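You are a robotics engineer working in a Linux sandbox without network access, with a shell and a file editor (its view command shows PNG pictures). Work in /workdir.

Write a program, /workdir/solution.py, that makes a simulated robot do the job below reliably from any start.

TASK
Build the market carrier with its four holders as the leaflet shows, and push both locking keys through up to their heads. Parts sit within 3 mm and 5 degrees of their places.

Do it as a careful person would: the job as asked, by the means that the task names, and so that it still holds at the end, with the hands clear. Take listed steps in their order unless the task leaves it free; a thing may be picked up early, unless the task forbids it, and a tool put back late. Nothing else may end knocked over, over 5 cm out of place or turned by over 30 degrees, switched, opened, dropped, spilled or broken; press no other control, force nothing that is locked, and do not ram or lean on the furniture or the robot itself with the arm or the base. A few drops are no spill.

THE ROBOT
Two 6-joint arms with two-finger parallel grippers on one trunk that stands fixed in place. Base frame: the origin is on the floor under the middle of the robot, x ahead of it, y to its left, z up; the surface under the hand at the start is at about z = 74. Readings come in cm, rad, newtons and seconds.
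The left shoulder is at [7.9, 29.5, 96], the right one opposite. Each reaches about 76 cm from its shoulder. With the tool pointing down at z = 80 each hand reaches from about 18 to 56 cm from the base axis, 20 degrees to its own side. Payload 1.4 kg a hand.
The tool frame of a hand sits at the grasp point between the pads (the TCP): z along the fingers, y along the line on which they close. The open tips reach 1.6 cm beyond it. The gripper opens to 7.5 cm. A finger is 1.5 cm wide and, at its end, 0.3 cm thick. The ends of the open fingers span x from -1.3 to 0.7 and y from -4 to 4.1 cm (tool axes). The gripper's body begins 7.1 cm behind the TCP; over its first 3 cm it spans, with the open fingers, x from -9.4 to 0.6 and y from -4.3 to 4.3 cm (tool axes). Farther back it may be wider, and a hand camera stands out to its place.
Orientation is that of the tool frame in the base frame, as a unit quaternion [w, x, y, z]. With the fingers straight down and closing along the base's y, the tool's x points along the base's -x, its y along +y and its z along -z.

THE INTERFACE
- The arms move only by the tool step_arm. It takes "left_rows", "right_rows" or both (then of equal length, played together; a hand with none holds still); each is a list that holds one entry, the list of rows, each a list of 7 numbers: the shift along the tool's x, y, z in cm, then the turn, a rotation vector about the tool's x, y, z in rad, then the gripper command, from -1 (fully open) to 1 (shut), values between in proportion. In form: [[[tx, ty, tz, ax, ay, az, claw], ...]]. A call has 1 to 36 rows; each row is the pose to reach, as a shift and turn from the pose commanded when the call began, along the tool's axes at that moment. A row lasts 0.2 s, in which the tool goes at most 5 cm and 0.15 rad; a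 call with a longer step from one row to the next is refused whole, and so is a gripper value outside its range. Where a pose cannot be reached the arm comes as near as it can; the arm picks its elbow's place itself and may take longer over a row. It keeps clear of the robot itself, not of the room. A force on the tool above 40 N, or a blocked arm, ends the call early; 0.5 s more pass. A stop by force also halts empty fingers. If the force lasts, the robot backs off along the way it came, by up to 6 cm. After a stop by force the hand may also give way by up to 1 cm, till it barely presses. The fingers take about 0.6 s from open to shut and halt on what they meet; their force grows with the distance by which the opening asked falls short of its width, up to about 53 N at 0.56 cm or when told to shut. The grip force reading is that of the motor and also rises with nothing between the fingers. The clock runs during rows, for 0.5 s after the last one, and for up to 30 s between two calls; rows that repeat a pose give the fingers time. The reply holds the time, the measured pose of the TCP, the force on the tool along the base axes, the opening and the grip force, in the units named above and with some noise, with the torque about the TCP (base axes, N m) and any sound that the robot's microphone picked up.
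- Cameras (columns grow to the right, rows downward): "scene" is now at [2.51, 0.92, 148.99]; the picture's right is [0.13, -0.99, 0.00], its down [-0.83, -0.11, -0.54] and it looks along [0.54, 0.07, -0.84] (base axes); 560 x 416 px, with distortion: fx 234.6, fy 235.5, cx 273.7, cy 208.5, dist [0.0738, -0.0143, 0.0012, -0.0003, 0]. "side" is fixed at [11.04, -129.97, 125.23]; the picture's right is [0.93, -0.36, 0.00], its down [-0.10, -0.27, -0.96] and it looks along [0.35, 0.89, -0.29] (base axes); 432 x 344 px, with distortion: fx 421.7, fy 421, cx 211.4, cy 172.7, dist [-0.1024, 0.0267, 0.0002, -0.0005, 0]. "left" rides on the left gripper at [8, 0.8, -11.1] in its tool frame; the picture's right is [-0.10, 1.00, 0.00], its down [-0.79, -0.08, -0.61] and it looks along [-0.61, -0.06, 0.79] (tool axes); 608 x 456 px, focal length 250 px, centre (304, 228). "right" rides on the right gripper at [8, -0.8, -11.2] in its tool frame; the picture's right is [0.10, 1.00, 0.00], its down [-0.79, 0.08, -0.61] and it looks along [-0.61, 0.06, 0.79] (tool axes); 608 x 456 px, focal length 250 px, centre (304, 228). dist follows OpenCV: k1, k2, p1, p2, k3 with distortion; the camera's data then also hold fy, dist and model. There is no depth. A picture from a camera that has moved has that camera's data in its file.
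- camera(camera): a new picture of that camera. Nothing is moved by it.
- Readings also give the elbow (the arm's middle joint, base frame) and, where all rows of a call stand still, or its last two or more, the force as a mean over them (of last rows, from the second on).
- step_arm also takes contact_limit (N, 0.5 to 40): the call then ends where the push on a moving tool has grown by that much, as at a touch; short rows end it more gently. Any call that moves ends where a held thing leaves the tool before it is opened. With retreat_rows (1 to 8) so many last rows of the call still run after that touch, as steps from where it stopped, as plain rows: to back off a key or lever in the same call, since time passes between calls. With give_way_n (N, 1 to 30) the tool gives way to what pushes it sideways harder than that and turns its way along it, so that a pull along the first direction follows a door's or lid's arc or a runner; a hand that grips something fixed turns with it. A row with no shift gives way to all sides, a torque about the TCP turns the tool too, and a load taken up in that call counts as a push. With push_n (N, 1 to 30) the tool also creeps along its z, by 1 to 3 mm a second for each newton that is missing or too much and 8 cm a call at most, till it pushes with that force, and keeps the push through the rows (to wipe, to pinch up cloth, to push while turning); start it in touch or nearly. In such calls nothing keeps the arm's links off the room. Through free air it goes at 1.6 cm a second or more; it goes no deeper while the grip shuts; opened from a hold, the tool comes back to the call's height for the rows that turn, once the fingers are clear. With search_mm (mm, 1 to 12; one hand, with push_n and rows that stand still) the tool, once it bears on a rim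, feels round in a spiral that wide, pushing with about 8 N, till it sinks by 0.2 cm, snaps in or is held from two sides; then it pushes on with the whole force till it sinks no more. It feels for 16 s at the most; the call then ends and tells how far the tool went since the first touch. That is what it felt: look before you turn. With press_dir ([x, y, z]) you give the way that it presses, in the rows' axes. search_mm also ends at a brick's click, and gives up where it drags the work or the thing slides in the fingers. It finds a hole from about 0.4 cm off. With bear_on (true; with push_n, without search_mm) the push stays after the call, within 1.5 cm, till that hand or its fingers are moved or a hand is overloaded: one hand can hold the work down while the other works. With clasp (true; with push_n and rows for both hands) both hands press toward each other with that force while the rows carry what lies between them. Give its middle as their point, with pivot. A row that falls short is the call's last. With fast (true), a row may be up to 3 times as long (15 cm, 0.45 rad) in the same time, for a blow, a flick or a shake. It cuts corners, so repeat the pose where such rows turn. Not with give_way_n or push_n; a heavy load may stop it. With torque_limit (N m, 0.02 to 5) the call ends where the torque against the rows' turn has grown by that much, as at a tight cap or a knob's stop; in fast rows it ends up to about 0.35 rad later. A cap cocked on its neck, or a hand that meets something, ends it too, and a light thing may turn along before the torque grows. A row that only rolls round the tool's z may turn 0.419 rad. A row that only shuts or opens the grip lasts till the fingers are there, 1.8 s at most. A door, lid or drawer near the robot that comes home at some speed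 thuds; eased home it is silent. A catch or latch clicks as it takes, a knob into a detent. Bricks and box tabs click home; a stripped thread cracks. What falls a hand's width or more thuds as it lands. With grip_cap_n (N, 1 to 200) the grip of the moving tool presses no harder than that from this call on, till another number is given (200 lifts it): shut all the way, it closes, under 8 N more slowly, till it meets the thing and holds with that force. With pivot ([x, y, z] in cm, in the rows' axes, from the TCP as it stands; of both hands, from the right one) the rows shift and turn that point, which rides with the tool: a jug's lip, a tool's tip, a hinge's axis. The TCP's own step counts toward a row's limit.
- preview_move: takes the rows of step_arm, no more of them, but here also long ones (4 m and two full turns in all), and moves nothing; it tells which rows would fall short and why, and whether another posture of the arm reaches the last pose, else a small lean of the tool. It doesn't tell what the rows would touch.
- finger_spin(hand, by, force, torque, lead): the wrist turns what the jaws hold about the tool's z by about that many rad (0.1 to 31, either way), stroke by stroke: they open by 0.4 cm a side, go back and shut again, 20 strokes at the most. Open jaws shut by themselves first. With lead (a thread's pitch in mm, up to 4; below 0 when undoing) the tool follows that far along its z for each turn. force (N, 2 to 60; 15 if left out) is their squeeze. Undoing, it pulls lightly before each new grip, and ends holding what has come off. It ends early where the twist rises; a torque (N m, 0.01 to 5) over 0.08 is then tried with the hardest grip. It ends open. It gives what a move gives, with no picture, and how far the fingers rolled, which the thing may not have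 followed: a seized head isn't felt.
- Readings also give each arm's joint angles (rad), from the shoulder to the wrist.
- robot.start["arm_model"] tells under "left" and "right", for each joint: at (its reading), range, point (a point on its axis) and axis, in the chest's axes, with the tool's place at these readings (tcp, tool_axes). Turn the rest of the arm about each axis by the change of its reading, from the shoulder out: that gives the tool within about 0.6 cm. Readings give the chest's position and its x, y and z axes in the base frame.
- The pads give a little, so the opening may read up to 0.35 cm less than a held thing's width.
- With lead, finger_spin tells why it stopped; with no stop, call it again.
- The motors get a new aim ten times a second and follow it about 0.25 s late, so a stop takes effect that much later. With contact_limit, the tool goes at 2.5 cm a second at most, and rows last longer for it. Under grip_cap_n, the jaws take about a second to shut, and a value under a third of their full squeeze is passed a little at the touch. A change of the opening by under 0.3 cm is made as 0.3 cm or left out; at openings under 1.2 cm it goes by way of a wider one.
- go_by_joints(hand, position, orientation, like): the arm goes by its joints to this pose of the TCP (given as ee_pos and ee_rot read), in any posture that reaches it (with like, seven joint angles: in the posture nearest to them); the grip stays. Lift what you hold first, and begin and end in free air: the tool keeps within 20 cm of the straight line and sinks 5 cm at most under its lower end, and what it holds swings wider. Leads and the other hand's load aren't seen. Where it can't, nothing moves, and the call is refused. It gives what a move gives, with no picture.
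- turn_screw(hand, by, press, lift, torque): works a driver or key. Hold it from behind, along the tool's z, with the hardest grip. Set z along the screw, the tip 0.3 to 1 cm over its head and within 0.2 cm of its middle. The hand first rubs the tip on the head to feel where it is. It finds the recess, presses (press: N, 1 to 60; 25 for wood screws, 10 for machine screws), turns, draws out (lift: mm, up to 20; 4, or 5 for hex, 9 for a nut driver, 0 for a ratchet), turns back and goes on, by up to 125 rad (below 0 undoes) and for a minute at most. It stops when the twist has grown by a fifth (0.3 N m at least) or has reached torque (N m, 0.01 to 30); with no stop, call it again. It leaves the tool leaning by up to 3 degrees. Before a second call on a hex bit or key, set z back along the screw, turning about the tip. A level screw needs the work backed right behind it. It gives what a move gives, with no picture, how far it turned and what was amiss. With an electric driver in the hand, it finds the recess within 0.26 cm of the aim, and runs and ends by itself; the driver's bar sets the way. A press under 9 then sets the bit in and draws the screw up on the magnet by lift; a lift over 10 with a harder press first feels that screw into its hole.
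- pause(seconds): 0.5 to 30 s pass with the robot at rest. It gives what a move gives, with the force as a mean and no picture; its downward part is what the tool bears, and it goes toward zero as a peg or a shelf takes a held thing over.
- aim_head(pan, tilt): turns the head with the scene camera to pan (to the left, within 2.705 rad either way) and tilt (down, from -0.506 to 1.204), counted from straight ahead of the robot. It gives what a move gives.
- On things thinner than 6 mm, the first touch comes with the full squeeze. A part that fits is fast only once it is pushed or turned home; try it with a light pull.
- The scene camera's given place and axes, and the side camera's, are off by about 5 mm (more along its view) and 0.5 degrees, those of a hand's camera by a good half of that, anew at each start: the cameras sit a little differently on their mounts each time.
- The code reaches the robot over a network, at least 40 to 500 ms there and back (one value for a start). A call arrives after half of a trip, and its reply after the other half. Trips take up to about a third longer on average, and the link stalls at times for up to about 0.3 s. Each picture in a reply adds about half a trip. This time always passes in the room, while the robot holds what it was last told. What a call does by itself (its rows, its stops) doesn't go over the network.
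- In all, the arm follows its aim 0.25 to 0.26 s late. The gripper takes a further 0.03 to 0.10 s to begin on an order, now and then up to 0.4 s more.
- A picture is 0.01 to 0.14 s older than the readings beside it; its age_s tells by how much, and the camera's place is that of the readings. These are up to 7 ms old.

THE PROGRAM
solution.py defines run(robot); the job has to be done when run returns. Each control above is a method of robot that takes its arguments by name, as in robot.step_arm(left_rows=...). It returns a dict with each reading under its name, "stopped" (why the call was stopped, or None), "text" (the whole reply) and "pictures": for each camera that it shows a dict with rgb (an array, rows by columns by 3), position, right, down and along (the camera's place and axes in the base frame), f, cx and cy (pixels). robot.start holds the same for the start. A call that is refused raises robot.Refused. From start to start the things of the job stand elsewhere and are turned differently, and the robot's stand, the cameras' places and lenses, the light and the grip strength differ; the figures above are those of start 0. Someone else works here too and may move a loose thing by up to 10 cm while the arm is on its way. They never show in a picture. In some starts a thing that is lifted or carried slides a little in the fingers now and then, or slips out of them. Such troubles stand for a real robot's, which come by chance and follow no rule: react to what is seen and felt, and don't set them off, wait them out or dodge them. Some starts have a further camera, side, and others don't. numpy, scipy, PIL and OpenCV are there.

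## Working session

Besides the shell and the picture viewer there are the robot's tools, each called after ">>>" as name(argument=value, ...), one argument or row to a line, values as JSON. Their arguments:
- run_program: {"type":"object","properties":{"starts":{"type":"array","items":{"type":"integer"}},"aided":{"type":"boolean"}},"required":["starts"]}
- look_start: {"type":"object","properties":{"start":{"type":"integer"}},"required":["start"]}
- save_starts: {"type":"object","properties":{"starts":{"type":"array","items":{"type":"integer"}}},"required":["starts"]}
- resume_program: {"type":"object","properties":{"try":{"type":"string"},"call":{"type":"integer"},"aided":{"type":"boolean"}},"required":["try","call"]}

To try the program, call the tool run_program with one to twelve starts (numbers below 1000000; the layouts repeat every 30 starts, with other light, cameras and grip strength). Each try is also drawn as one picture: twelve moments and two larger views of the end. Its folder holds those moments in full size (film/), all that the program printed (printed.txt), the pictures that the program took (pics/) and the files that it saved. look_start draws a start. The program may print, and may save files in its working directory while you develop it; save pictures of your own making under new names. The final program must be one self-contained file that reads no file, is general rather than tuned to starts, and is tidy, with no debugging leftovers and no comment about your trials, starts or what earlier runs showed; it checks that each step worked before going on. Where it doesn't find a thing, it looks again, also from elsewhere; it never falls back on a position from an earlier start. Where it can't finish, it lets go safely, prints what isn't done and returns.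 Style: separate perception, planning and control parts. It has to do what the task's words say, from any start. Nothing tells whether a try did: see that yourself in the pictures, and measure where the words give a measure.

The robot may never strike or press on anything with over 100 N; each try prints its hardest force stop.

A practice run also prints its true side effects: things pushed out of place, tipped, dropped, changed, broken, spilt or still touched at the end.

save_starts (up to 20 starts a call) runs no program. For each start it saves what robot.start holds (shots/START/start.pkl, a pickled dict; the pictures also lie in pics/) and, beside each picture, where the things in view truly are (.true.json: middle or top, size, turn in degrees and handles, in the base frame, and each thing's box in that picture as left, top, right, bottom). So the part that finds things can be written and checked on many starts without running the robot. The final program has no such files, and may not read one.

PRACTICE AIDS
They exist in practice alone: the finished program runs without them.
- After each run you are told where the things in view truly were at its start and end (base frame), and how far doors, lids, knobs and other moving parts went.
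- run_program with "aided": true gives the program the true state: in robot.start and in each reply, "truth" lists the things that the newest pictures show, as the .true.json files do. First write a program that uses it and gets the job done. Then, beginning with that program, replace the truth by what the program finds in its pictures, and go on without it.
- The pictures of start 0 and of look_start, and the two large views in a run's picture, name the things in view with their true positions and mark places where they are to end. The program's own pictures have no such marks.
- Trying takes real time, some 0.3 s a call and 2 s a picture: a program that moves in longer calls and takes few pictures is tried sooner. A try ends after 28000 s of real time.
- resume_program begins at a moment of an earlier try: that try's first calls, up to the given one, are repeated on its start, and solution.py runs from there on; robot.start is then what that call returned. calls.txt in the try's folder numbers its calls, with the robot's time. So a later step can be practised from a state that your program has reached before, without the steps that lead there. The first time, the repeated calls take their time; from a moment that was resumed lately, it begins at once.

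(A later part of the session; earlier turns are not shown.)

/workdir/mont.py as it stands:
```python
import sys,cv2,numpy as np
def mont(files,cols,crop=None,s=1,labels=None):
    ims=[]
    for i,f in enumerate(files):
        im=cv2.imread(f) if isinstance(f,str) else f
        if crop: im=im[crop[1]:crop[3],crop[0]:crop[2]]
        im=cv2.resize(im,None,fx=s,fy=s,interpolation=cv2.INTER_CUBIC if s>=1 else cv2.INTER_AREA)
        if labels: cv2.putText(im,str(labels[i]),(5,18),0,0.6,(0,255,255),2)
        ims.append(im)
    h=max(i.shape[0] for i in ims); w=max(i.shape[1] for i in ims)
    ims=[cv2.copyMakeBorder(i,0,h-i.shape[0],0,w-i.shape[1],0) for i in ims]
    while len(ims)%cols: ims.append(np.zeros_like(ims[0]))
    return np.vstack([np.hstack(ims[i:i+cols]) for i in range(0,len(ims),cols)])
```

```bash
cd /workdir && cat tr.sh; ./tr.sh 029_start1 170 | tail -60
```

```text
#!/bin/sh
# short trace of a run folder
grep -E "REACH|DONE|>>|! |FIND|FOUND|CONFIRM|SURVEY|SLIDE|SQUEEZE|FINAL|SET|RECOVER|PASS|AIM" runs/$1/trace.txt | sed -E 's/ short 0.00.*//; s/ +/ /g; s/\[ /[/g; s/ z \[.*//; s/ gaps .*//; s/seat block/blk/; s/locking key/key/; s/ divider//; s/REACH //; s/ t[0-9]+ / /' | awk '/^ DONE/{printf " ok%s", $NF; next} /^ SET/{printf "%s",$0; next} {printf "\n%s",$0}' | cut -c1-${2:-170}; echo

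SURVEY #41 missing [] off ['blk 0.9', 'seat block 0.9'] least seen [(6, 'g key'), (7, 'g key')]
#41 blk [29.9 31.4 76.5] right c1.47 w4.4 [0. 0. 2.1] SET [43.4 -44.5 74. ] up1
#68 handle bar [34.3 7.4 76.2] left c1.15 w3.4 [0. 0. 1.3]
FIND #76 handle bar [32.9 7.5 74. ]
 CONFIRM? handle bar [32.3 16.9 74.8] up [0. 0. 1.]
 CONFIRMED True [33.0, 16.8, 74.8] -87.0 0 [74.0, 75.6]
 FOUND [32.3 16.9 74. ] up1.0
>> Mishap: the handle bar was not where it had been
RECOVER #93
#95 handle bar [32.2 19.1 76.2] left c1.34 w3.4 [-2. 0. 1.3] SET [27.1 45. 74. ] up1
SLIDE [45. 3.2 74. ]
#123 carrier floor [42.3 -0. 76.6] left c0.31 w4.3 [-5.6 8.7 2. ]
#139 blk [43. -44.7 77. ] right c1.65 w4.4 [0. 0. 2.4] ok1
#179 blk [37.6 44.5 76.9] left c0.80 w5.3 [0. 0. 2.1] SET [28. 6.8 74. ] up1
#206 blk [27.9 7.4 77. ] left c1.64 w5.3 [0. 0. 2.4] ok1
#240 blk [35.1 52.8 77. ] left c1.53 w4.4 [0. 0. 2.4]
 ! 261 stopped in row 1 (left hand): the held thing left the tool; the commanded pose is now the measured one {'stopped in row 1 (left hand)': 'the held thing left the to
 AIM #263 right [43. -17. 89.]
>> Mishap: the blk has left the fingers
RECOVER #263
FIND #264 blk [40.8 -2.3 75.9]
 AIM #267 left [35. 30. 117.]
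 CONFIRM? blk [40.8 -2.2 76.4] up [0.02 -0.02 1. ]
 CONFIRMED True [41.4, -2.3, 76.4] -90.0 0 [74.8, 78.0]
 FOUND [40.8 -2.2 74.8] up1.0
#285 blk [40.7 -2.5 77.7] right c1.70 w4.4 [0. 0. 2.1] ok1
#321 blk [58.3 44.7 76.7] left c6.22 w4.4 [0. 0. 2.1] SET [27.6 5.5 74. ] up1
#349 blk [27.7 5.7 76.9] left c1.03 w4.4 [0. 0. 2.1] ok1
#384 long [43.4 -15.4 79.1] left c2.58 w0.8 [-1.6 0. 3.7]
 ! 399 stopped in row 6 (left hand): the held thing left the tool; the commanded pose is now the measured one {'stopped in row 6 (left hand)': 'the held thing left the to
>> Mishap: the left arm was stopped
RECOVER #399
FIND #400 long [46.2 -11.2 77.6]
 AIM #403 left [35. 30. 116.]
 AIM #407 right [47. 3. 95.]
 CONFIRM? long [45.1 -11.2 75.6] up [-0. -0.8 -0.6]
 CONFIRMED True [45.7, -11.3, 75.6] 0.0 55 [73.9, 77.3]
 FOUND [45.2 -9.2 76.9] up-0.5
>> Mishap: no way to take the long
RECOVER #422
>> Mishap: no way to take the long
RECOVER #423
>> Mishap: no way to take the long
RECOVER #424
>> Mishap: no way to take the long
RECOVER #425
>> Mishap: no way to take the long
RECOVER #426
>> Mishap: no way to take the long
RECOVER #427
>> Mishap: no way to take the long
RECOVER #428
>> Mishap: no way to take the long
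>> Not finished: no way to take the long. Still to be fitted: long divider, long divider, long divider, cross divider, holder, holder, holder, holder, upright, upright, h
>> calls 429 t 850.5
```

```bash
cd /workdir && cat src/f0_arm.py src/g1_handling.py src/g2_fitting.py
```

```text
# ======================================================================================
# Control: driving the arms
# ======================================================================================

class Trouble(Exception):
    """A move or a step did not work out; the message says which."""


def read_pose(reply, hand):
    w, x, y, z = reply[hand + "_ee_rot"]
    return pose(Rotation.from_quat([x, y, z, w]).as_matrix(), reply[hand + "_ee_pos"])


class Friction:
    """How far each joint comes to rest short of its command, learned from the moves so far."""

    def __init__(self):
        self.weights = 1e-3 * np.array([(5.5, 0, 0), (4, 2, 0), (10, 1, -0.7), (14, 0, 0), (15, 0, 0), (13, 0, 0)])
        self.covariance = np.tile(np.diag(np.array([5e-3, 1e-3, 0.7e-3]) ** 2), (6, 1, 1))

    @staticmethod
    def features(q, way):
        torques = gravity_torques(q)
        return np.stack([way, way * np.abs(torques), torques], -1)

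    def lag(self, q, way):
        return (self.features(q, way) * self.weights).sum(-1)

    def learn(self, q, way, lag):
        features = self.features(q, way) * (np.abs(way) > 0.95)[:, None]
        reach = np.einsum("jab,jb->ja", self.covariance, features)
        gain = reach / ((reach * features).sum(1) + 4.5e-3 ** 2)[:, None]
        self.weights += gain * np.clip(lag - self.lag(q, way), -0.015, 0.015)[:, None]
        self.covariance -= gain[:, :, None] * reach[:, None]


class Arm:
    """One arm. It is commanded in motor angles, which go to the robot as rows of tool poses.

    The joints are springs with friction, so each command leads the posture that it is meant to give.
    """

    STIFFNESS = np.array([80.0, 80.0, 80.0, 20.0, 20.0, 20.0])
    SUBSETS = np.array(list(itertools.product((0.0, 1.0), repeat=6)))

    def __init__(self, rig, hand, reply):
        self.rig, self.hand, self.side = rig, hand, SIDE[hand]
        self.aim = read_pose(reply, hand)
        self.q, self.drive, self.way = joint_angles(self.side, self.aim), np.zeros(6), np.zeros(6)
        self.friction = Friction()
        self.read(reply)
        self.opening, self.was_stopped = self.gap, False

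    def read(self, reply):
        self.reading = read_pose(reply, self.hand)
        q = joint_angles(self.side, self.reading)
        self.drive = np.clip(self.drive + np.where(np.abs(q - self.q) > 0.0015, (q - self.q) / 0.0025, 0), -1, 1)
        self.q, self.gap = q, reply[self.hand + "_finger_gap"]
        self.force = np.array(reply[self.hand + "_contact_force"])
        self.readings = list(reply[self.hand + "_joint angles"])

    @property
    def model(self):
        return self.rig.scene.arms[self.hand]

    @property
    def command(self):
        return joint_angles(self.side, self.aim)

    def tool(self):
        return self.model.tool(self.q, self.drive)

    def jacobian(self, q, point):
        """Shift of a point that rides on the tool, and the tool's turn (rows), for each joint (columns)."""
        return adjoint(shift(*-point)) @ self.model.twists(q)

    def flexure(self, q, point, force):
        """How far the commands have to lead for the tool to exert this force at the point."""
        return self.jacobian(q, point)[:3].T @ force / 100 / self.STIFFNESS

    def load_flexure(self, q):
        load = self.rig.scene.held(self.hand)
        if load is None:
            return np.zeros(6)
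        return self.flexure(q, apply(self.model.tool(q) @ load.local, load.shape.middle), UP * load.shape.weight)

    def lag(self, q, way):
        return self.friction.lag(q, way) + self.load_flexure(q)

    def play(self, postures, **options):
        """Command these motor angles, one to a row."""
        poses = [self.aim]
        for T in link_poses(self.side, np.clip(postures, Q_LOW + 0.01, Q_HIGH - 0.01))[3]:
            distance, angle = separation(poses[-1], T)
            count = int(max(distance / 4.8, angle / 0.145)) + 1
            poses += list(blend(poses[-1], T, np.arange(1, count + 1) / count))
        claw = np.clip(1 - 2 * self.opening / FULL_GAP, -1, 1)
        for first in range(1, len(poses), 36):
            batch = np.array(poses[first:first + 36])
            rows = np.c_[to_vector(inverse(self.aim) @ batch), np.full(len(batch), claw)]
            try:
                reply = self.rig.robot.step_arm(**{self.hand + "_rows": [rows.tolist()]}, **options)
            except self.rig.robot.Refused as refusal:
                raise Trouble(f"a move of the {self.hand} arm was refused: {refusal}") from refusal
            self.aim = batch[-1]
            self.rig.note(reply)
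            if reply["stopped"] or any("out of reach" in key for key in reply):
                self.aim, self.way, self.was_stopped = self.reading, np.zeros(6), True
                raise Trouble(f"the {self.hand} arm " + ("was stopped" if reply["stopped"] else "fell short"))

    def commands(self, postures):
        """Commands that take the joints through these motor angles, and the way that each goes last."""
        rest, way, out = self.q, self.way, []
        surplus = np.clip(self.command - rest - self.lag(rest, way), -0.008, 0.008) * np.abs(way)
        for q in postures:
            step = np.where(np.abs(q - rest) > 0.0012, q - rest, 0)
            surplus = surplus * (step * way >= 0) * np.exp(-np.abs(step) / 0.1)
            rest, way = rest + step, np.where(step, np.sign(step), way)
            out.append(rest + self.lag(rest, way) + surplus)
        return np.array(out), way

    def follow(self, postures, **options):
        """Pass through these motor angles and come to rest."""
        start = self.q
        commands, self.way = self.commands(postures)
        self.play(np.vstack([commands, commands[-1:]]), **options)
        if len(postures) > 3 and self.rig.scene.held(self.hand) is None:
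            moving = np.abs(postures[-1] - postures[-3]) > 0.005
            self.friction.learn(self.q, self.way * moving * (travel(start, self.q) > 10), self.command - self.q)

    def postures(self, tools):
        """Motor angles for a run of tool poses, with the joints' play taken up as they go."""
        q = self.model.solve(tools, self.drive)
        if limit_margin(q).min() < 0:
            raise Trouble(f"a pose is out of the {self.hand} arm's reach")
        steps = np.diff(np.vstack([self.q, q]), axis=0) / 0.0025
        drives = list(itertools.accumulate(steps, lambda drive, step: np.clip(drive + step, -1, 1), initial=self.drive))
        return self.model.solve(tools, np.array(drives[1:]))

    def glide(self, *stops, step=0.6, **options):
        """Take the tool on straight lines through these poses."""
        self.follow(self.postures(lines([self.tool(), *stops], step)), **options)

    def bear(self, tools, points, forces):
        """Take the tool through these poses while it exerts the forces at the points."""
        postures = self.postures(tools)
        commands, self.way = self.commands(postures)
        commands += [self.flexure(*row) for row in zip(postures, points, forces)]
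        self.play(np.vstack([commands, commands[-1:]]))

    def settle(self, target, point, tolerance=0.1, lever=3.0, rounds=5, plumb=0.4):
        """Nudge the joints till the tool is at the target, above all at the point.

        A miss in height counts by the factor plumb, and a turn like a shift at the lever's end.
        A joint that breaks loose jumps a little, so each round moves only those that promise a gain.
        """
        weights = np.array([1, 1, plumb, lever, lever, lever])
        for _ in range(rounds):
            miss = weights * to_vector(shift(*-point) @ target @ inverse(self.tool()) @ shift(*point))
            if np.linalg.norm(miss) < tolerance:
                break
            rows = weights[:, None] * self.jacobian(self.q, point)
            parts = rows * self.SUBSETS[:, None]
            steps = np.linalg.solve(parts.transpose(0, 2, 1) @ parts + 2 * np.eye(6), (miss @ parts)[..., None])[..., 0]
            scatter = self.SUBSETS * 0.002 * np.linalg.norm(rows, axis=0)
            best = np.argmin(((miss - steps @ rows.T) ** 2).sum(1) + (scatter ** 2).sum(1))
            if best == 0:
                break
            step = steps[best]
            back = (step * self.way <= 0) & (self.SUBSETS[best] > 0)
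            self.way = np.where(back, np.sign(step), self.way)
            goal = np.where(back, self.q + self.lag(self.q, self.way), self.command)
            self.play([goal + step - self.model.errors[ArmModel.PLAY] * back * (self.way - self.drive)] * 2)

    def relax(self):
        """Stay as it is, without bearing on anything."""
        self.way = np.zeros(6)
        self.play([self.q + self.lag(self.q, self.way)] * 2)

    def keep_aim(self):
        """Set the robot's commanded pose outright where it has parted from the aim. The hand has to be in free air.

        That happens at a stop, and without a word where the robot keeps a row clear of its own body.
        """
        if self.was_stopped or np.abs(self.command - self.q - self.lag(self.q, self.way)).max() > 0.022:
            aim = link_poses(self.side, np.clip(self.q + self.lag(self.q, np.zeros(6)), Q_LOW + 0.01, Q_HIGH - 0.01))[3]
            x, y, z, w = Rotation.from_matrix(aim[:3, :3]).as_quat()
            with contextlib.suppress(self.rig.robot.Refused):
                self.rig.note(self.rig.robot.go_by_joints(hand=self.hand, position=aim[:3, 3].tolist(),
                                                          orientation=[w, x, y, z], like=self.readings))
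                self.aim, self.way, self.was_stopped = aim, np.zeros(6), False

    def set_opening(self, opening, **options):
        self.opening = opening
        self.play([self.command] * 4, **options)


class Rig:
    """The robot, and what its cameras have told about the scene."""

    def __init__(self, robot):
        self.robot = robot
        start = robot.start
        self.arms = {hand: Arm(self, hand, start) for hand in SIDE}
        self.lenses = {hand: Picture(hand, start["pictures"][hand], None) for hand in SIDE}
        seats = {hand: inverse(arm.reading) @ self.lenses[hand].given for hand, arm in self.arms.items()}
        self.scene = Scene(seats, self.postures())

    def postures(self):
        return {hand: (arm.q, arm.drive, arm.gap) for hand, arm in self.arms.items()}

    def note(self, reply=None):
        for arm in self.arms.values():
            if reply is not None:
                arm.read(reply)
        self.scene.moved(self.postures())

    def photo(self, camera):
        return Picture(camera, self.robot.camera(camera=camera)["pictures"][camera], self.postures())
# ======================================================================================
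# The job: taking parts and setting them down
# ======================================================================================

IN_HAND = np.array([0.15, 0.03, 0.15, 0.02, 0.03, 0.02])
STAND_OFF = 12.0


class Handler(Explorer):
    """Handles one thing at a time; hold tells how, for as long as it is in a hand."""

    hold = None

    def tool_for(self, thing, T):
        return T @ inverse(thing.local)

    def fingers_hold(self, hold):
        return abs(self.arms[hold.hand].gap - hold.width + 0.13) < 0.45

    def watch(self, hold, *others):
        """Look at a held thing, which may have slid in the fingers; with these other cameras too."""
        thing = hold.thing
        for spreads in (SLIP, 25 * SLIP):
            if not self.fingers_hold(hold):
                raise Trouble(f"the {thing.name} has left the fingers")
            self.scene.loosen(thing, spreads, self.scene.pads(hold.hand))
            pictures = [self.look(camera) for camera in (hold.hand, *others)]
            if any(thing in p.fits for p in pictures) or not any(thing in p.misses for p in pictures):
                return pictures
        raise Trouble(f"the {thing.name} can't be seen in the fingers")

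    def gripping(self, hold):
        """The tool's pose for a hold. A part that leans in the rack is set upright, so that it doesn't jam in its slot."""
        T = self.scene.pose(hold.thing)
        return hold.tool(turn(2, np.arctan2(T[1, 0], T[0, 0]), T[:3, 3]) if hold.thing.parent is self.stock.rack else T)

    def come_up(self, hold, short):
        """Take the open hand to where it comes at the thing from, or till so short of that."""
        arm = self.arms[hold.hand]
        arm.opening = hold.gap
        self.go(hold.hand, arm.model.solve(hold.coming @ self.gripping(hold)), short)

    def close_in(self, hold):
        arm = self.arms[hold.hand]
        for away, rounds in ((hold.coming, 3), (EYE, 2)):
            target = away @ self.gripping(hold)
            arm.glide(target)
            arm.settle(target, apply(target, PAD_MIDDLE), 0.16, rounds=rounds, plumb=0.8)

    def reach(self, hold):
        """Bring the open hand round the thing by sight."""
        thing, hand = hold.thing, hold.hand
        self.park_both()
        if self.heed(self.look("scene")):
            raise Trouble("a thing was not where it had been")
        for short in (STAND_OFF, 0.0):
            self.come_up(hold, short)
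            if thing.parent is None:
                self.scene.loosen(thing, lying(0.2, 0.2 / thing.shape.radius))
            pictures = self.look(hand), self.look("scene")
            if self.heed(*pictures):
                raise Trouble("a thing was not where it had been")
            if thing in pictures[0].misses and (thing.missed or not short):
                self.find_again(thing)
                raise Trouble(f"the {thing.name} was not where it had been")
        self.close_in(hold)

    def draw_off(self, hold, gap, way=None):
        """Open the fingers and take them clear of the thing."""
        arm = self.arms[hold.hand]
        arm.set_opening(gap)
        arm.glide((hold.coming if way is None else way) @ arm.tool())

    def grip(self, hold):
        self.reach(hold)
        self.arms[hold.hand].set_opening(0)
        if not self.fingers_hold(hold):
            self.draw_off(hold, hold.gap)
            self.scene.loosen(hold.thing, lying(0.5, 0.5 / hold.thing.shape.radius))
            raise Trouble(f"the fingers missed the {hold.thing.name}")

    def pick(self, hold):
        thing, arm, base = hold.thing, self.arms[hold.hand], hold.thing.parent
        self.grip(hold)
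        self.scene.put(thing, hold.hand, arm.tool() @ inverse(hold.grasp), IN_HAND, self.scene.pads(hold.hand))
        self.hold = hold
        if thing.shape is KEY and base is self.floor:
            arm.glide(self.tool_for(thing, self.scene.pose(thing) @ shift(-3)), step=0.3)
        start = arm.tool()
        arm.glide(shift(z=LIFT) @ start)
        if base is not None and arm.tool()[2, 3] < start[2, 3] + LIFT - 0.7:
            arm.glide(start, step=0.3)
            self.let_go(hold, base, self.scene.pose(thing), IN_RACK)
            raise Trouble(f"the {thing.name} jams in the {base.name}")
        self.watch(hold)

    def carry(self, hold, target):
        """Bring the held thing to the pose that target() gives. Returns False where it had to look for something instead."""
        for short in (STAND_OFF, 0.0):
            self.go(hold.hand, self.arms[hold.hand].model.solve(self.tool_for(hold.thing, target())), short)
            if self.heed(*self.watch(hold, "scene")):
                self.park(OTHER[hold.hand])
                return False
        return True

    def pass_on(self, first, T, second):
        """Bring the held thing to the pose T, and let the other hand take it over."""
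        thing, arm = first.thing, self.arms[second.hand]
        if not self.carry(first, lambda: T):
            raise Trouble("a thing was not where it had been")
        for short in (STAND_OFF, 0.0):
            self.come_up(second, short)
            self.watch(first, second.hand)
        self.close_in(second)
        arm.set_opening(0)
        gap = opening(first.width, 2 * TAKING_PLAY)
        way = self.planner.retreat(first.hand, thing, self.scene.pose(thing), inverse(thing.local), gap, 0.0, arm.q)
        if way is None or not self.fingers_hold(second):
            self.draw_off(second, second.gap)
            raise Trouble(f"the {thing.name} could not be passed on")
        self.scene.put(thing, second.hand, arm.tool() @ inverse(second.grasp), 2 * IN_HAND, self.scene.pads(second.hand))
        self.hold = second
        self.draw_off(first, gap, way)
        self.watch(second, first.hand)
        self.park(first.hand)

    def let_go(self, hold, parent, T, spreads):
        """Leave the held thing, which stays at about T."""
        thing, gap = hold.thing, opening(hold.width, LEAVING_PLAY)
        way = self.planner.retreat(hold.hand, thing, self.scene.pose(thing), inverse(thing.local), gap)
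        self.arms[hold.hand].relax()
        self.scene.put(thing, parent, T, spreads, T)
        self.hold = None
        self.draw_off(hold, gap, way)

    def set_down(self, hold, spot):
        thing, arm = hold.thing, self.arms[hold.hand]
        if not self.carry(hold, lambda: shift(z=LIFT) @ spot):
            raise Trouble("a thing was not where it had been")
        above = self.tool_for(thing, shift(z=0.5) @ spot)
        arm.glide(above)
        arm.settle(above, spot[:3, 3], 0.1, thing.shape.radius, 3)
        arm.glide(shift(z=-0.7) @ above, step=0.3)
        self.let_go(hold, None, spot, np.full(6, 0.02) + lying(0.2, 0.03))
        if thing in self.look(hold.hand).misses:
            self.find_again(thing)

    def shove(self, hold, way):
        """Shove a thing along the way with the shut fingers, and see where it has got to."""
        arm = self.arms[hold.hand]
        self.reach(hold)
        end = shift(*way) @ arm.tool()
        arm.glide(end, *(away @ shift(*-0.5 * unit(way)) @ end for away in (EYE, hold.coming)), step=0.3)
        self.find_again(hold.thing)

    def slide_floor(self, goal):
        """Pinch the floor between a socket and its edge, and draw it over the table."""
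        floor, here = self.floor, self.scene.pose(self.floor)
        costs = {hand: self.planner.rate(hand, floor, blend(here, goal, np.linspace(0, 1, 4)), TAKING_PLAY)[None] for hand in SIDE}
        hold = self.planner.hold(floor, costs, [goal])
        if hold is None:
            raise Trouble("no way to draw the carrier floor nearer")
        self.grip(hold)
        arm, way = self.arms[hold.hand], goal @ inverse(here)
        start = arm.tool()
        tools = lines([start, way @ start], 0.5)
        try:
            arm.bear(tools, tools[:, :3, 3], np.outer(np.minimum(np.arange(len(tools)), 3), unit(way[:3, 3])))
        finally:
            arm.relax()
            self.scene.put(floor, None, FLOOR.at_rest(arm.tool() @ inverse(start) @ self.scene.pose(floor)), lying(0.3, 0.03))
            self.draw_off(hold, hold.gap)
        if floor not in self.look(hold.hand).fits:
            self.find_again(floor)
# ======================================================================================
# The job: fitting a part into its seat
# ======================================================================================

SEATED = np.array([0.04, 0.04, 0.03, 0.008, 0.008, 0.008])


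class Fitter(Handler):
    seats = ()

    def planned_pose(self, seat):
        return self.scene.pose(self.floor) @ seat.place

    def seat_pose(self, seat):
        """The seat as it has swayed with its bearers."""
        T, sways = self.planned_pose(seat), []
        for bearer in seat.bearers:
            planned = self.planned_pose(bearer)
            point = np.clip(apply(inverse(planned), T[:3, 3]), bearer.shape.low, bearer.shape.high)
            sways.append(apply(self.scene.pose(bearer.thing), point) - apply(planned, point))
        return shift(*np.mean(sways, 0)) @ T if sways else T

    def expect_sway(self):
        """The handle yields to the lightest touch, and stands up again by itself."""
        for seat in self.seats:
            if seat.thing and seat.shape in SWAY:
                T = self.planned_pose(seat) @ shift(*-seat.inward * seat.short)
                self.scene.put(seat.thing, self.floor, T, SWAY[seat.shape], T)

    def offset(self, thing, seat):
        return inverse(self.seat_pose(seat)) @ self.scene.pose(thing)

    def short_of(self, thing, seat, goal=EYE):
        """How far the thing's outermost corner is short of a pose in its seat; infinite where it is beside that."""
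        offset, corners = self.offset(thing, seat), cuboid(*np.c_[thing.shape.low, thing.shape.high][:2], [0])
        if np.linalg.norm(np.cross(offset[:3, 3] - goal[:3, 3], seat.inward)) > 0.5:
            return np.inf
        return ((apply(goal, corners) - apply(offset, corners)) @ seat.inward).max()

    def astray(self, seat):
        """Whether the seat's part is shifted or turned by more than its play there allows."""
        offset = inverse(self.planned_pose(seat)) @ self.scene.pose(seat.thing)
        off = np.linalg.norm(apply(offset, seat.shape.middle) - seat.shape.middle)
        return off > (0.27 if seat.shape in SWAY else 0.36) or separation(EYE, offset)[1] > 0.075

    def post_lookout(self, hold, T, others):
        """Bring the free hand's camera to where it sees the held thing at T. Returns the camera that now does."""
        hand = OTHER[hold.hand]
        self.arms[hand].opening = 0
        for q in self.planner.lookouts(hold, T, others)[:3]:
            with contextlib.suppress(Trouble):
                self.go(hand, q)
                return hand
        return "scene"

    def line_up(self, hold, seat, stop, lookout):
        """Bring the held thing to the start of its way in, by sight."""
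        thing, arm = hold.thing, self.arms[hold.hand]
        arm.glide(self.tool_for(thing, self.seat_pose(seat) @ stop.pose))
        arm.keep_aim()
        for _ in range(3):
            self.watch(hold, lookout)
            goal, before = self.seat_pose(seat) @ stop.pose, arm.q
            arm.settle(self.tool_for(thing, goal), apply(goal, stop.point), lever=seat.lever)
            if travel(before, arm.q) < 1.0:
                break

    def work_in(self, hold, seat, stops, lookout):
        """Take the held thing along the stops. Returns whether it got to the last."""
        poses, forces, points = sampled(stops)
        T = self.seat_pose(seat)
        self.arms[hold.hand].bear(self.tool_for(hold.thing, T @ poses), [apply(T @ P, p) for P, p in zip(poses, points)],
                                  forces @ T[:3, :3].T)
        self.scene.loosen(self.floor, lying(0.05, 0.004))
        self.scene.loosen(hold.thing, SLIP, self.scene.pads(hold.hand))
        self.expect_sway()
        self.watch(hold, lookout)
        return self.short_of(hold.thing, seat, stops[-1].pose) < stops[-1].slack

    def wiggle(self, hold, seat, lookout):
        """Press the thing in while a sideways push goes round and round, ever stronger."""
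        here = self.offset(hold.thing, seat)
        stops = [Stop(here)]
        for angle in np.arange(16) * np.pi / 3:
            aside = np.array([np.cos(angle), np.sin(angle), 0]) * min(1.0, 0.4 + angle / 12)
            stops.append(Stop(shift(*0.25 * aside - 0.1 * UP) @ blend(here, shift(z=here[2, 3]), 0.7), 2.5 * aside - 3 * UP))
        return self.work_in(hold, seat, stops + [Stop(EYE, -5 * UP, slack=min(0.45, 0.4 * seat.depth))], lookout)

    def go_in(self, hold, seat, way, lookout):
        self.line_up(hold, seat, way[0], lookout)
        checks = [0] + [i for i, stop in enumerate(way) if stop.slack]
        if all(self.work_in(hold, seat, way[first:last + 1], lookout) for first, last in zip(checks, checks[1:])):
            return True
        return not seat.bearers and any(self.wiggle(hold, seat, lookout) for _ in range(2))

    def draw_out(self, hold, seat):
        """Take the held thing straight back till it is clear of the seat, however that has swayed."""
        thing, arm, T = hold.thing, self.arms[hold.hand], self.planned_pose(seat)
        arm.relax()
        inward, here = T[:3, :3] @ seat.inward, self.scene.pose(thing)
        way = (here[:3, 3] - T[:3, 3]) @ inward + seat.depth + (1.7 if seat.shape is KEY else 1.2)
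        arm.glide(self.tool_for(thing, shift(*-inward * way) @ here), step=0.3)
        self.expect_sway()

    def leave_in(self, hold, seat, lookout):
        """Set the handle upright if it has swayed, let go, and see that the thing has stayed."""
        thing, arm = hold.thing, self.arms[hold.hand]
        short = np.clip(self.short_of(thing, seat), 0, seat.depth)
        short, sinking = (short, 0.0) if seat.shape is KEY else (0.0, short)
        T = self.planned_pose(seat) @ shift(*-seat.inward * short)
        if seat.bearers:
            arm.relax()
            arm.glide(shift(*(T - self.scene.pose(thing))[:2, 3]) @ arm.tool(), step=0.2)
        self.let_go(hold, self.floor, T, SEATED * max(1, sinking / 0.1))
        seat.thing, seat.short = thing, short
        self.expect_sway()
        self.check(seat, [self.look(camera) for camera in (hold.hand, lookout)])

    def check(self, seat, pictures):
        """Empty the seat again unless the pictures show its part in it."""
        thing = seat.thing
        seen = any(thing in p.fits for p in pictures)
        short = self.short_of(thing, seat) if seen or not any(thing in p.misses for p in pictures) else np.inf
        if short > (seat.depth - 0.13 if seat.shape is KEY else 0.3):
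            seat.thing, seat.short = None, 0.0
            if not seen:
                self.find_again(thing)
            raise Trouble(f"the {thing.name} has not stayed in its seat")
        if seat.shape is KEY:
            seat.short = max(short, 0)

    def insert(self, hold, seat):
        thing, arm = hold.thing, self.arms[hold.hand]
        if not any(self.carry(hold, lambda: self.seat_pose(seat) @ seat.approach) for _ in range(4)):
            raise Trouble("things keep going astray")
        T = self.seat_pose(seat)
        ways = self.planner.ranked_ways(hold, seat, T)
        lookout = self.post_lookout(hold, T @ seat.mouth, [T @ way[0].pose for way in ways])
        self.watch(hold, lookout)
        for way in itertools.islice(itertools.cycle(ways), 12 if seat.bearers else 6):
            try:
                done = self.go_in(hold, seat, way, lookout)
            except Trouble:
                self.draw_out(hold, seat)
                raise
            if done:
                return self.leave_in(hold, seat, lookout)
            self.draw_out(hold, seat)
        arm.glide(self.tool_for(thing, self.seat_pose(seat) @ seat.approach))
        raise Trouble(f"the {thing.name} won't go into its seat")

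    def squeeze_home(self, seat):
        """Press a started key home between two fingers, one on its head and one behind the tenon."""
        gap, T = opening(SQUEEZE_WIDTH + seat.short, TAKING_PLAY), self.seat_pose(seat)
        hold = self.planner.squeeze(seat.thing, T @ shift(-seat.short / 2), gap)
        self.reach(hold)
        arm = self.arms[hold.hand]
        start = arm.tool()
        try:
            for share in (0.4, 0.7, 1.0):
                arm.opening = gap + share * (SQUEEZE_WIDTH - 0.5 - gap)
                arm.glide(shift(*T[:3, 0] * share * seat.short / 2) @ start, step=0.15)
            arm.set_opening(0)
            seat.short = np.clip(arm.gap + 0.15 - SQUEEZE_WIDTH, 0, seat.short)
        finally:
            self.draw_off(hold, opening(max(arm.gap, SQUEEZE_WIDTH), TAKING_PLAY))
            self.expect_sway()
        self.check(seat, [self.look(hold.hand)])
```

```bash
cd /workdir && cat ov.py off.py; ls runs/029_start1 | tr '\n' ' ' | cut -c1-1500; grep -n -A14 "#384" runs/029_start1/trace.txt | cut -c1-220
```

```text
import sys,cv2,glob,os
from mont import mont
d=glob.glob('runs/%s'%sys.argv[1])[0]; ns=[int(a) for a in sys.argv[2:]]
ns=[n for n in ns if os.path.exists(d+'/o%03d.jpg'%n)]
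cv2.imwrite('v/a.jpg',mont([d+'/o%03d.jpg'%n for n in ns],2 if len(ns)<=4 else 3,s=.62 if len(ns)<=4 else .45,labels=ns))
# offline: a Builder from a snapshot
import sys,glob,pickle,importlib,cat
open('/workdir/lib.py','w').write(cat.source())
from lib import *
import lib
np.set_printoptions(suppress=True,linewidth=200,precision=2)
class R:
    class Refused(Exception): pass
    def __init__(s): s.start=pickle.load(open('/workdir/shots/2/start.pkl','rb'))
def load(run,n):
    d=pickle.load(open((glob.glob('/workdir/runs/%s/s%04d.pkl'%(run,n))+glob.glob('/workdir/runs/%s*/s%04d.pkl'%(run,n)))[0],'rb'))
    x=Builder(R()); sc=x.scene; th=lambda i:i if i is None or i in SIDE else sc.things[i]
    for h,a in x.arms.items():
        v=dict(d['arms'][h]); vars(a.friction).update(v.pop('fr')); vars(a).update(v); sc.arms[h].nominal_seat,sc.arms[h].errors=d['models'][h]
    sc.head,sc.covariance,sc.postures=d['head'],d['cov'],x.rig.postures()
    for t,(p,l) in zip(sc.things,d['things']): t.parent,t.local=th(p),l
    x.stock.table,x.stock.leaflet=d['table'],d['leaflet']; sc.furniture=[(LEAFLET,d['leaflet'],.3)]
    x.planner.room=surroundings(d['table'])+moved_boxes(d['leaflet'],LEAFLET.boxes); x.planner.unexplored=[]
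    x.seats=leaflet_seats(np.sign(sc.pose(x.floor)[0,1]))
    for s,(t,short) in zip(x.seats,d['seats']): s.thing,s.short=th(t),short
    return x
def listing(x):
    for t in x.scene.known(): print(t.name,x.scene.pose(t)[:3,3].round(1),getattr(t.parent,'name',t.parent))
import json,os
def pics_of(run):
    d=glob.glob('/workdir/runs/%s*'%run)[0]; L=pickle.load(open(d+'/log.pkl','rb'))
    ns=[int(l.split()[0]) for l in open(d+'/calls.txt') if l.split()[-1]=='camera']
    fs=[f for f in sorted(glob.glob(d+'/pics/*.png'),key=lambda f:int(os.path.basename(f).split('_')[0])) if not os.path.basename(f).startswith('000')]
    for n,f in zip(ns,fs):
        cam=f[:-4].split('_')[-1]; j=f[:-4]+'.json'
        if os.path.exists(j): data=json.load(open(j)); pics_of.last[cam]=data
        else: data=pics_of.last[cam]
        post={h:[(l[3],l[4],l[6]) for l in L if l[1]==h and l[0]<=n][-1] for h in SIDE}
        yield n,(lambda cam=cam,data=data,f=f,post=post:Picture(cam,dict(data,rgb=cv2.imread(f)[:,:,::-1]),post))
pics_of.last={}
def fresh(run,snapn):
    x=load(run,snapn); sc=x.scene
    for t in sc.things: t.local=t.parent=None
    for m in sc.arms.values(): m.errors[:]=0
    sc.head[:]=0; sc.covariance=np.diag(sc.SPREAD**2); sc.furniture=[]; x.stock.table=None
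    return x
def overlay(sc,pic,s=1):
    im=cv2.resize(pic.rgb[:,:,::-1],None,fx=s,fy=s,interpolation=cv2.INTER_CUBIC); im=np.uint8(255*(im/255)**.75); scr=sc.screens(pic)
    for t in sc.known():
        for u in sc.sight(pic,t,scr).traced(EYE)[0]: cv2.circle(im,tuple(np.int32(((u+.5)*s-.5)*16)),14,(0,255,0) if t in pic.fits else (255,0,255),-1,cv2.LINE_AA,4)
    return im
def pics2(run,x,lo=0,hi=10**9):
    """pictures with postures from their own json (and the log, where there is one)"""
    d=glob.glob('/workdir/runs/%s*'%run)[0]; L=pickle.load(open(d+'/log.pkl','rb')) if os.path.exists(d+'/log.pkl') else []
    ns=[int(l.split()[0]) for l in open(d+'/calls.txt') if l.split()[-1]=='camera']
    fs=[f for f in sorted(glob.glob(d+'/pics/*.png'),key=lambda f:int(os.path.basename(f).split('_')[0])) if not os.path.basename(f).startswith('000')]
    last={c:json.load(open(d+'/pics/000_%s.json'%c)) for c in('scene','left','right')}; out=[]
    for n,f in zip(ns,fs):
        cam=f[:-4].split('_')[-1]; j=f[:-4]+'.json'
        if os.path.exists(j): last[cam]=json.load(open(j))
        if not lo<=n<=hi: continue
        post={h:([(PARKED,np.zeros(6),0)]+[(l[3],l[4],l[6]) for l in L if l[1]==h and l[0]<=n])[-1] for h in SIDE}
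        p=Picture(cam,dict(last[cam],rgb=cv2.imread(f)[:,:,::-1].copy()),post); p.n=n
        if cam in SIDE: post[cam]=(joint_angles(SIDE[cam],p.given@inverse(x.scene.arms[cam].nominal_seat)),*post[cam][1:])
        out.append(p)
    return out
calls.txt film film.png log.pkl o002.jpg o004.jpg o006.jpg o007.jpg o009.jpg o011.jpg o013.jpg o015.jpg o018.jpg o019.jpg o020.jpg o021.jpg o022.jpg o023.jpg o024.jpg o025.jpg o028.jpg o030.jpg o032.jpg o033.jpg o035.jpg o037.jpg o039.jpg o041.jpg o043.jpg o045.jpg o047.jpg o049.jpg o050.jpg o052.jpg o054.jpg o055.jpg o056.jpg o057.jpg o058.jpg o059.jpg o060.jpg o061.jpg o063.jpg o065.jpg o067.jpg o068.jpg o070.jpg o072.jpg o074.jpg o076.jpg o078.jpg o079.jpg o081.jpg o083.jpg o084.jpg o085.jpg o086.jpg o087.jpg o088.jpg o089.jpg o090.jpg o092.jpg o094.jpg o096.jpg o097.jpg o099.jpg o102.jpg o103.jpg o104.jpg o105.jpg o106.jpg o107.jpg o108.jpg o109.jpg o112.jpg o114.jpg o116.jpg o117.jpg o119.jpg o121.jpg o122.jpg o123.jpg o124.jpg o125.jpg o126.jpg o127.jpg o128.jpg o130.jpg o132.jpg o134.jpg o135.jpg o137.jpg o139.jpg o141.jpg o143.jpg o145.jpg o146.jpg o148.jpg o150.jpg o151.jpg o152.jpg o153.jpg o154.jpg o155.jpg o156.jpg o157.jpg o159.jpg o161.jpg o163.jpg o165.jpg o166.jpg o167.jpg o168.jpg o169.jpg o170.jpg o171.jpg o172.jpg pics printed.txt s0041.pkl s0068.pkl s0095.pkl s0123.pkl s0139.pkl s0179.pkl s0206.pkl s0240.pkl s0285.pkl s0321.pkl s0349.pkl s0384.pkl s0422.pkl s0423.pkl s0424.pkl s0425.pkl s0426.pkl s0427.pkl s0428.pkl s0429.pkl solution.py trace.txt 
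228:    o157r 64/70 fl 312/395 #384 [-0.0 -0.0 0.1|-0.0 0.0 -0.2]  
229-  DONE seat block tries 1 short 0.00 [41.4, 8.9, 76.4] -90.0 0 [74.8, 78.0]
230:REACH #384 t759 long divider [ 43.4 -15.4  79.1] left c2.58 w0.8 [-1.6  0.   3.7] z [ 0.7  0.  -0.7]
231-    o158s 20/23 fl 98/119 #387
232-    o159l 63/76 fl 181/211 #389
233-    o160s - fl 22/28 #390
234-    o161l 64/84 fl 131/166 #392
235-    o162s - fl - #393
236-    at [-0.2 0.5 -0.2|-1.0 0.0 0.8]
237-    o163l 41/63 fl 114/144 #398
238-    held [0.4 0.1 1.1|0.5 -0.4 -0.8] gap 0.66
239-  INSERT [ 0.  -9.4  1. ] z [ 0.  -0.7 -0.7]
240-    ! 399 stopped in row 6 (left hand): the held thing left the tool; the commanded pose is now the measured one {'stopped in row 6 (left hand)': 'the held thing left the tool; the commanded pose is now the measured 
241->> Mishap: the left arm was stopped
242-RECOVER #399
243-FIND #400 long divider [ 46.2 -11.2  77.6]
244-    o164s - fl 22/34 #401
```

```bash
cd /workdir && ./tr.sh 029_start2 200 | tail -32; ./tr.sh 029_start29 200 | sed -n '/#6[0-9][0-9]/,$p' | head -70
```

```text
#841 key [18.9 16. 76.7] left c7.67 w1.9 [-1. 1.3 2. ]
 ! 850 None {'left hand out of reach, approached as far as the arm can': "row 3 (row 3: the arm would meet the robot's body; short by 0.6 cm and 0.0 rad)"}
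>> Mishap: the left arm fell short
RECOVER #850
 AIM #852 left [35. 30. 116.]
#853 key [18.9 15.9 76.7] left c7.95 w1.9 [-1. 1.3 2. ]
 ! 862 None {'left hand out of reach, approached as far as the arm can': "row 3 (row 3: the arm would meet the robot's body; short by 0.7 cm and 0.0 rad)"}
>> Mishap: the left arm fell short
RECOVER #862
 AIM #864 left [35. 30. 116.]
#865 key [18.9 16. 76.7] left c7.61 w1.9 [-1. 1.3 2. ]
 ! 874 None {'left hand out of reach, approached as far as the arm can': "row 5 (row 5: the arm would meet the robot's body; short by 0.6 cm and 0.0 rad)"}
>> Mishap: the left arm fell short
RECOVER #874
 AIM #876 left [35. 30. 116.]
#877 key [18.9 16. 76.7] left c7.67 w1.9 [-1. 1.3 2. ]
 ! 886 None {'left hand out of reach, approached as far as the arm can': "row 4 (row 4: the arm would meet the robot's body; short by 0.4 cm and 0.0 rad)"}
>> Mishap: the left arm fell short
RECOVER #886
 AIM #888 left [35. 30. 116.]
#889 key [19. 16. 76.7] left c7.79 w1.9 [-1. 1.3 2. ]
 ! 898 None {'left hand out of reach, approached as far as the arm can': "row 4 (row 4: the arm would meet the robot's body; short by 0.4 cm and 0.0 rad)"}
>> Mishap: the left arm fell short
RECOVER #898
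 AIM #900 left [35. 30. 116.]
#901 key [19. 16. 76.7] left c7.84 w1.9 [-1. 1.3 2. ]
 ! 911 None {'left hand out of reach, approached as far as the arm can': "row 4 (row 4: the arm would meet the robot's body; short by 0.6 cm and 0.0 rad)"}
>> Mishap: the left arm fell short
>> Not finished: the left arm fell short. Still to be fitted: key, locking key, stall card.
 AIM #913 left [35. 30. 116.]
>> calls 913 t 1829.5

#604 holder [50.8 29.9 87.6] left c0.49 w0.7 [0. 3.5 13.2] ok1
#646 holder [76.8 25.4 82.5] left c4.47 w3.1 [2.6 3.2 8.5]
 ! 660 stopped in row 8 (left hand): the held thing left the tool; the commanded pose is now the measured one {'stopped in row 8 (left hand)': 'the held thing left the tool; the commanded pose is now 
>> Mishap: the left arm was stopped
RECOVER #660
FIND #660 holder [81. 22.3 74.1]
 AIM #664 left [63. 21. 98.]
 CONFIRM? holder [75.2 20.9 77.6] up [0. 1. 0.06]
 CONFIRMED True
 FOUND [67.5 22.6 77.1] up0.1
SLIDE shove [-13.4 -1.7 0. ]
#681 holder [75.7 26.3 77.9] left c1.04 w0.0 [5.5 -0.1 8. ]
FIND #693 holder [67.5 22.5 77.1]
 CONFIRM? holder [74.7 20. 77.6] up [0. 1. 0.06]
 CONFIRMED True
 FOUND [66.9 20.9 77.1] up0.1
SLIDE shove [-12.1 6. 0. ]
#710 holder [73.6 14.7 77.9] left c1.39 w0.0 [-5.7 -0.2 7.9]
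FIND #723 holder [67. 20.7 77.1]
 CONFIRM? holder [74.7 20.5 77.6] up [0. 1. 0.06]
 CONFIRMED True
 FOUND [67. 22.1 77.1] up0.1
SLIDE shove [-11.5 7.1 0. ]
#740 holder [72.1 15.7 77.9] left c0.49 w0.0 [-5.4 0.2 7. ]
FIND #753 holder [67. 22.1 77.1]
 CONFIRM? holder [74.7 21.1 77.6] up [0. 1. 0.06]
 CONFIRMED True
 FOUND [67.2 23.2 77.1] up0.1
SLIDE shove [-13.5 -1. 0. ]
#772 holder [75.3 26.4 75.5] left c1.41 w0.0 [5.5 -2.4 7.5]
FIND #788 holder [67.2 23.3 77.1]
 CONFIRM? holder [74.1 20.2 77.6] up [0. 1. 0.06]
 CONFIRMED True
 FOUND [66.3 21.2 77.1] up0.1
SLIDE shove [-11.9 6.3 0. ]
#807 holder [74.2 14.7 78. ] left c2.70 w0.0 [-5.5 0. 9.5]
FIND #820 holder [66.4 21.3 77.1]
 AIM #825 left [70. 26. 99.]
 CONFIRM? holder [74.1 21.2 77.6] up [0. 1. 0.06]
 CONFIRMED True
 FOUND [66.5 23.3 77.1] up0.1
SLIDE shove [-11. 7.8 0. ]
#839 holder [70.9 16.7 78.2] left c0.76 w0.0 [-5.3 0.2 6.8]
FIND #854 holder [66.6 23.3 77.1]
 CONFIRM? holder [74.2 21.7 77.6] up [0. 1. 0.06]
 CONFIRMED True
 FOUND [66.7 24.3 77.1] up0.1
SLIDE shove [-10.4 8.6 0. ]
#871 holder [70.4 17.5 78.2] left c0.71 w0.0 [-5.2 0.3 6.5]
FIND #887 holder [66.8 24.3 77.1]
 AIM #897 left [74. 18. 101.]
 CONFIRM? holder [74.2 22.1 77.6] up [0. 1. 0.06]
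 CONFIRMED True
 FOUND [67. 25.1 77.1] up0.1
>> Mishap: no way to take the holder
RECOVER #908
SLIDE shove [-10. 9.1 0. ]
#910 holder [71.2 17.3 77.8] left c0.45 w0.0 [-5.6 -0.2 7.6]
FIND #922 holder [67. 25.3 77.1]
 CONFIRM? holder [74.3 23. 77.6] up [0. 1. 0.06]
 CONFIRMED True
 FOUND [67.4 26.8 77.1] up0.1
SLIDE shove [2. 13.3 0. ]
#940 holder [69. 19.1 77.4] left c1.11 w0.0 [-5.3 -0.4 5.2]
FIND #954 holder [67.5 27.2 77.1]
 CONFIRM? holder [78.5 26.2 77.6] up [0. 1. 0.06]
 AIM #973 left [74. 24. 97.]
 CONFIRMED True
 FOUND [74.5 33. 77.1] up0.1
SLIDE shove [-2.3 13.3 0. ]
```

```bash
cd /workdir && grep -n -A52 "REACH #646" runs/029_start29/trace.txt | cut -c1-170
```

```text
397:REACH #646 t1062 holder [76.8 25.4 82.5] left c4.47 w3.1 [2.6 3.2 8.5] z [ 1.  -0.1 -0.3]
398-    o275s 60/78 fl 83/95 #649
399-    o276l 75/85 fl - #651
400-    o277s 52/66 fl 83/95 #652
401-    o278l 90/106 fl - #654
402-    o279s 55/68 fl 82/95 #655
403-    at [0.7 -0.5 -0.6|0.3 0.1 -0.0]
404-    ! 660 stopped in row 8 (left hand): the held thing left the tool; the commanded pose is now the measured one {'stopped in row 8 (left hand)': 'the held thing left
405->> Mishap: the left arm was stopped
406-RECOVER #660
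407-FIND #660 holder [81.  22.3 74.1]
408-    o280s - fl 83/95 #661
409-  AIM #664 left [63. 21. 98.]
410-    o281l - fl - #665
411-    o282l - fl 55/83 #667
412-    o283l - fl 40/53 #669
413-    o284l - fl - #671
414-  CONFIRM? holder [75.2 20.9 77.6] up [0.   1.   0.06]
415-    o285l 139/165 fl 91/105 #673
416-    o286l 149/175 fl - #675
417-    o287l 109/133 fl 83/110 #677
418-    o288l 134/153 fl - #679
419-  CONFIRMED True
420-  FOUND [67.5 22.6 77.1] up0.1
421-    o289s 68/80 fl 83/95 #681
422-SLIDE shove [-13.4  -1.7   0. ]
423-REACH #681 t1152 holder [75.7 26.3 77.9] left c1.04 w0.0 [ 5.5 -0.1  8. ] z [ 0.8 -0.3 -0.5]
424-    o290s 67/80 fl 83/95 #682
425-    o291l 128/169 fl - #684
426-    o292s 62/71 fl 84/95 #685
427-    o293l 144/184 fl - #687
428-    o294s 64/78 fl 83/95 #688
429-    at [0.5 0.3 0.1|0.2 0.2 0.1]
430-FIND #693 holder [67.5 22.5 77.1]
431-    o295s - fl 84/95 #694
432-    o296l - fl - #696
433-    o297l - fl 138/182 #698
434-    o298l - fl 72/86 #700
435-    o299l - fl - #702
436-  CONFIRM? holder [74.7 20.  77.6] up [0.   1.   0.06]
437-    o300l 108/120 fl 93/113 #704
438-    o301l 129/150 fl 78/112 #706
439-    o302l 137/188 fl - #708
440-    o303l 112/131 fl 22/26 #710
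441-  CONFIRMED True
442-  FOUND [66.9 20.9 77.1] up0.1
443-SLIDE shove [-12.1   6.    0. ]
444-REACH #710 t1258 holder [73.6 14.7 77.9] left c1.39 w0.0 [-5.7 -0.2  7.9] z [ 0.7 -0.2 -0.7]
445-    o304s 65/77 fl 84/95 #712
446-    o305l 196/250 fl 53/75 #714
447-    o306s 30/45 fl 84/95 #715
448-    o307l 161/220 fl 48/62 #717
449-    o308s - fl 84/95 #718
```

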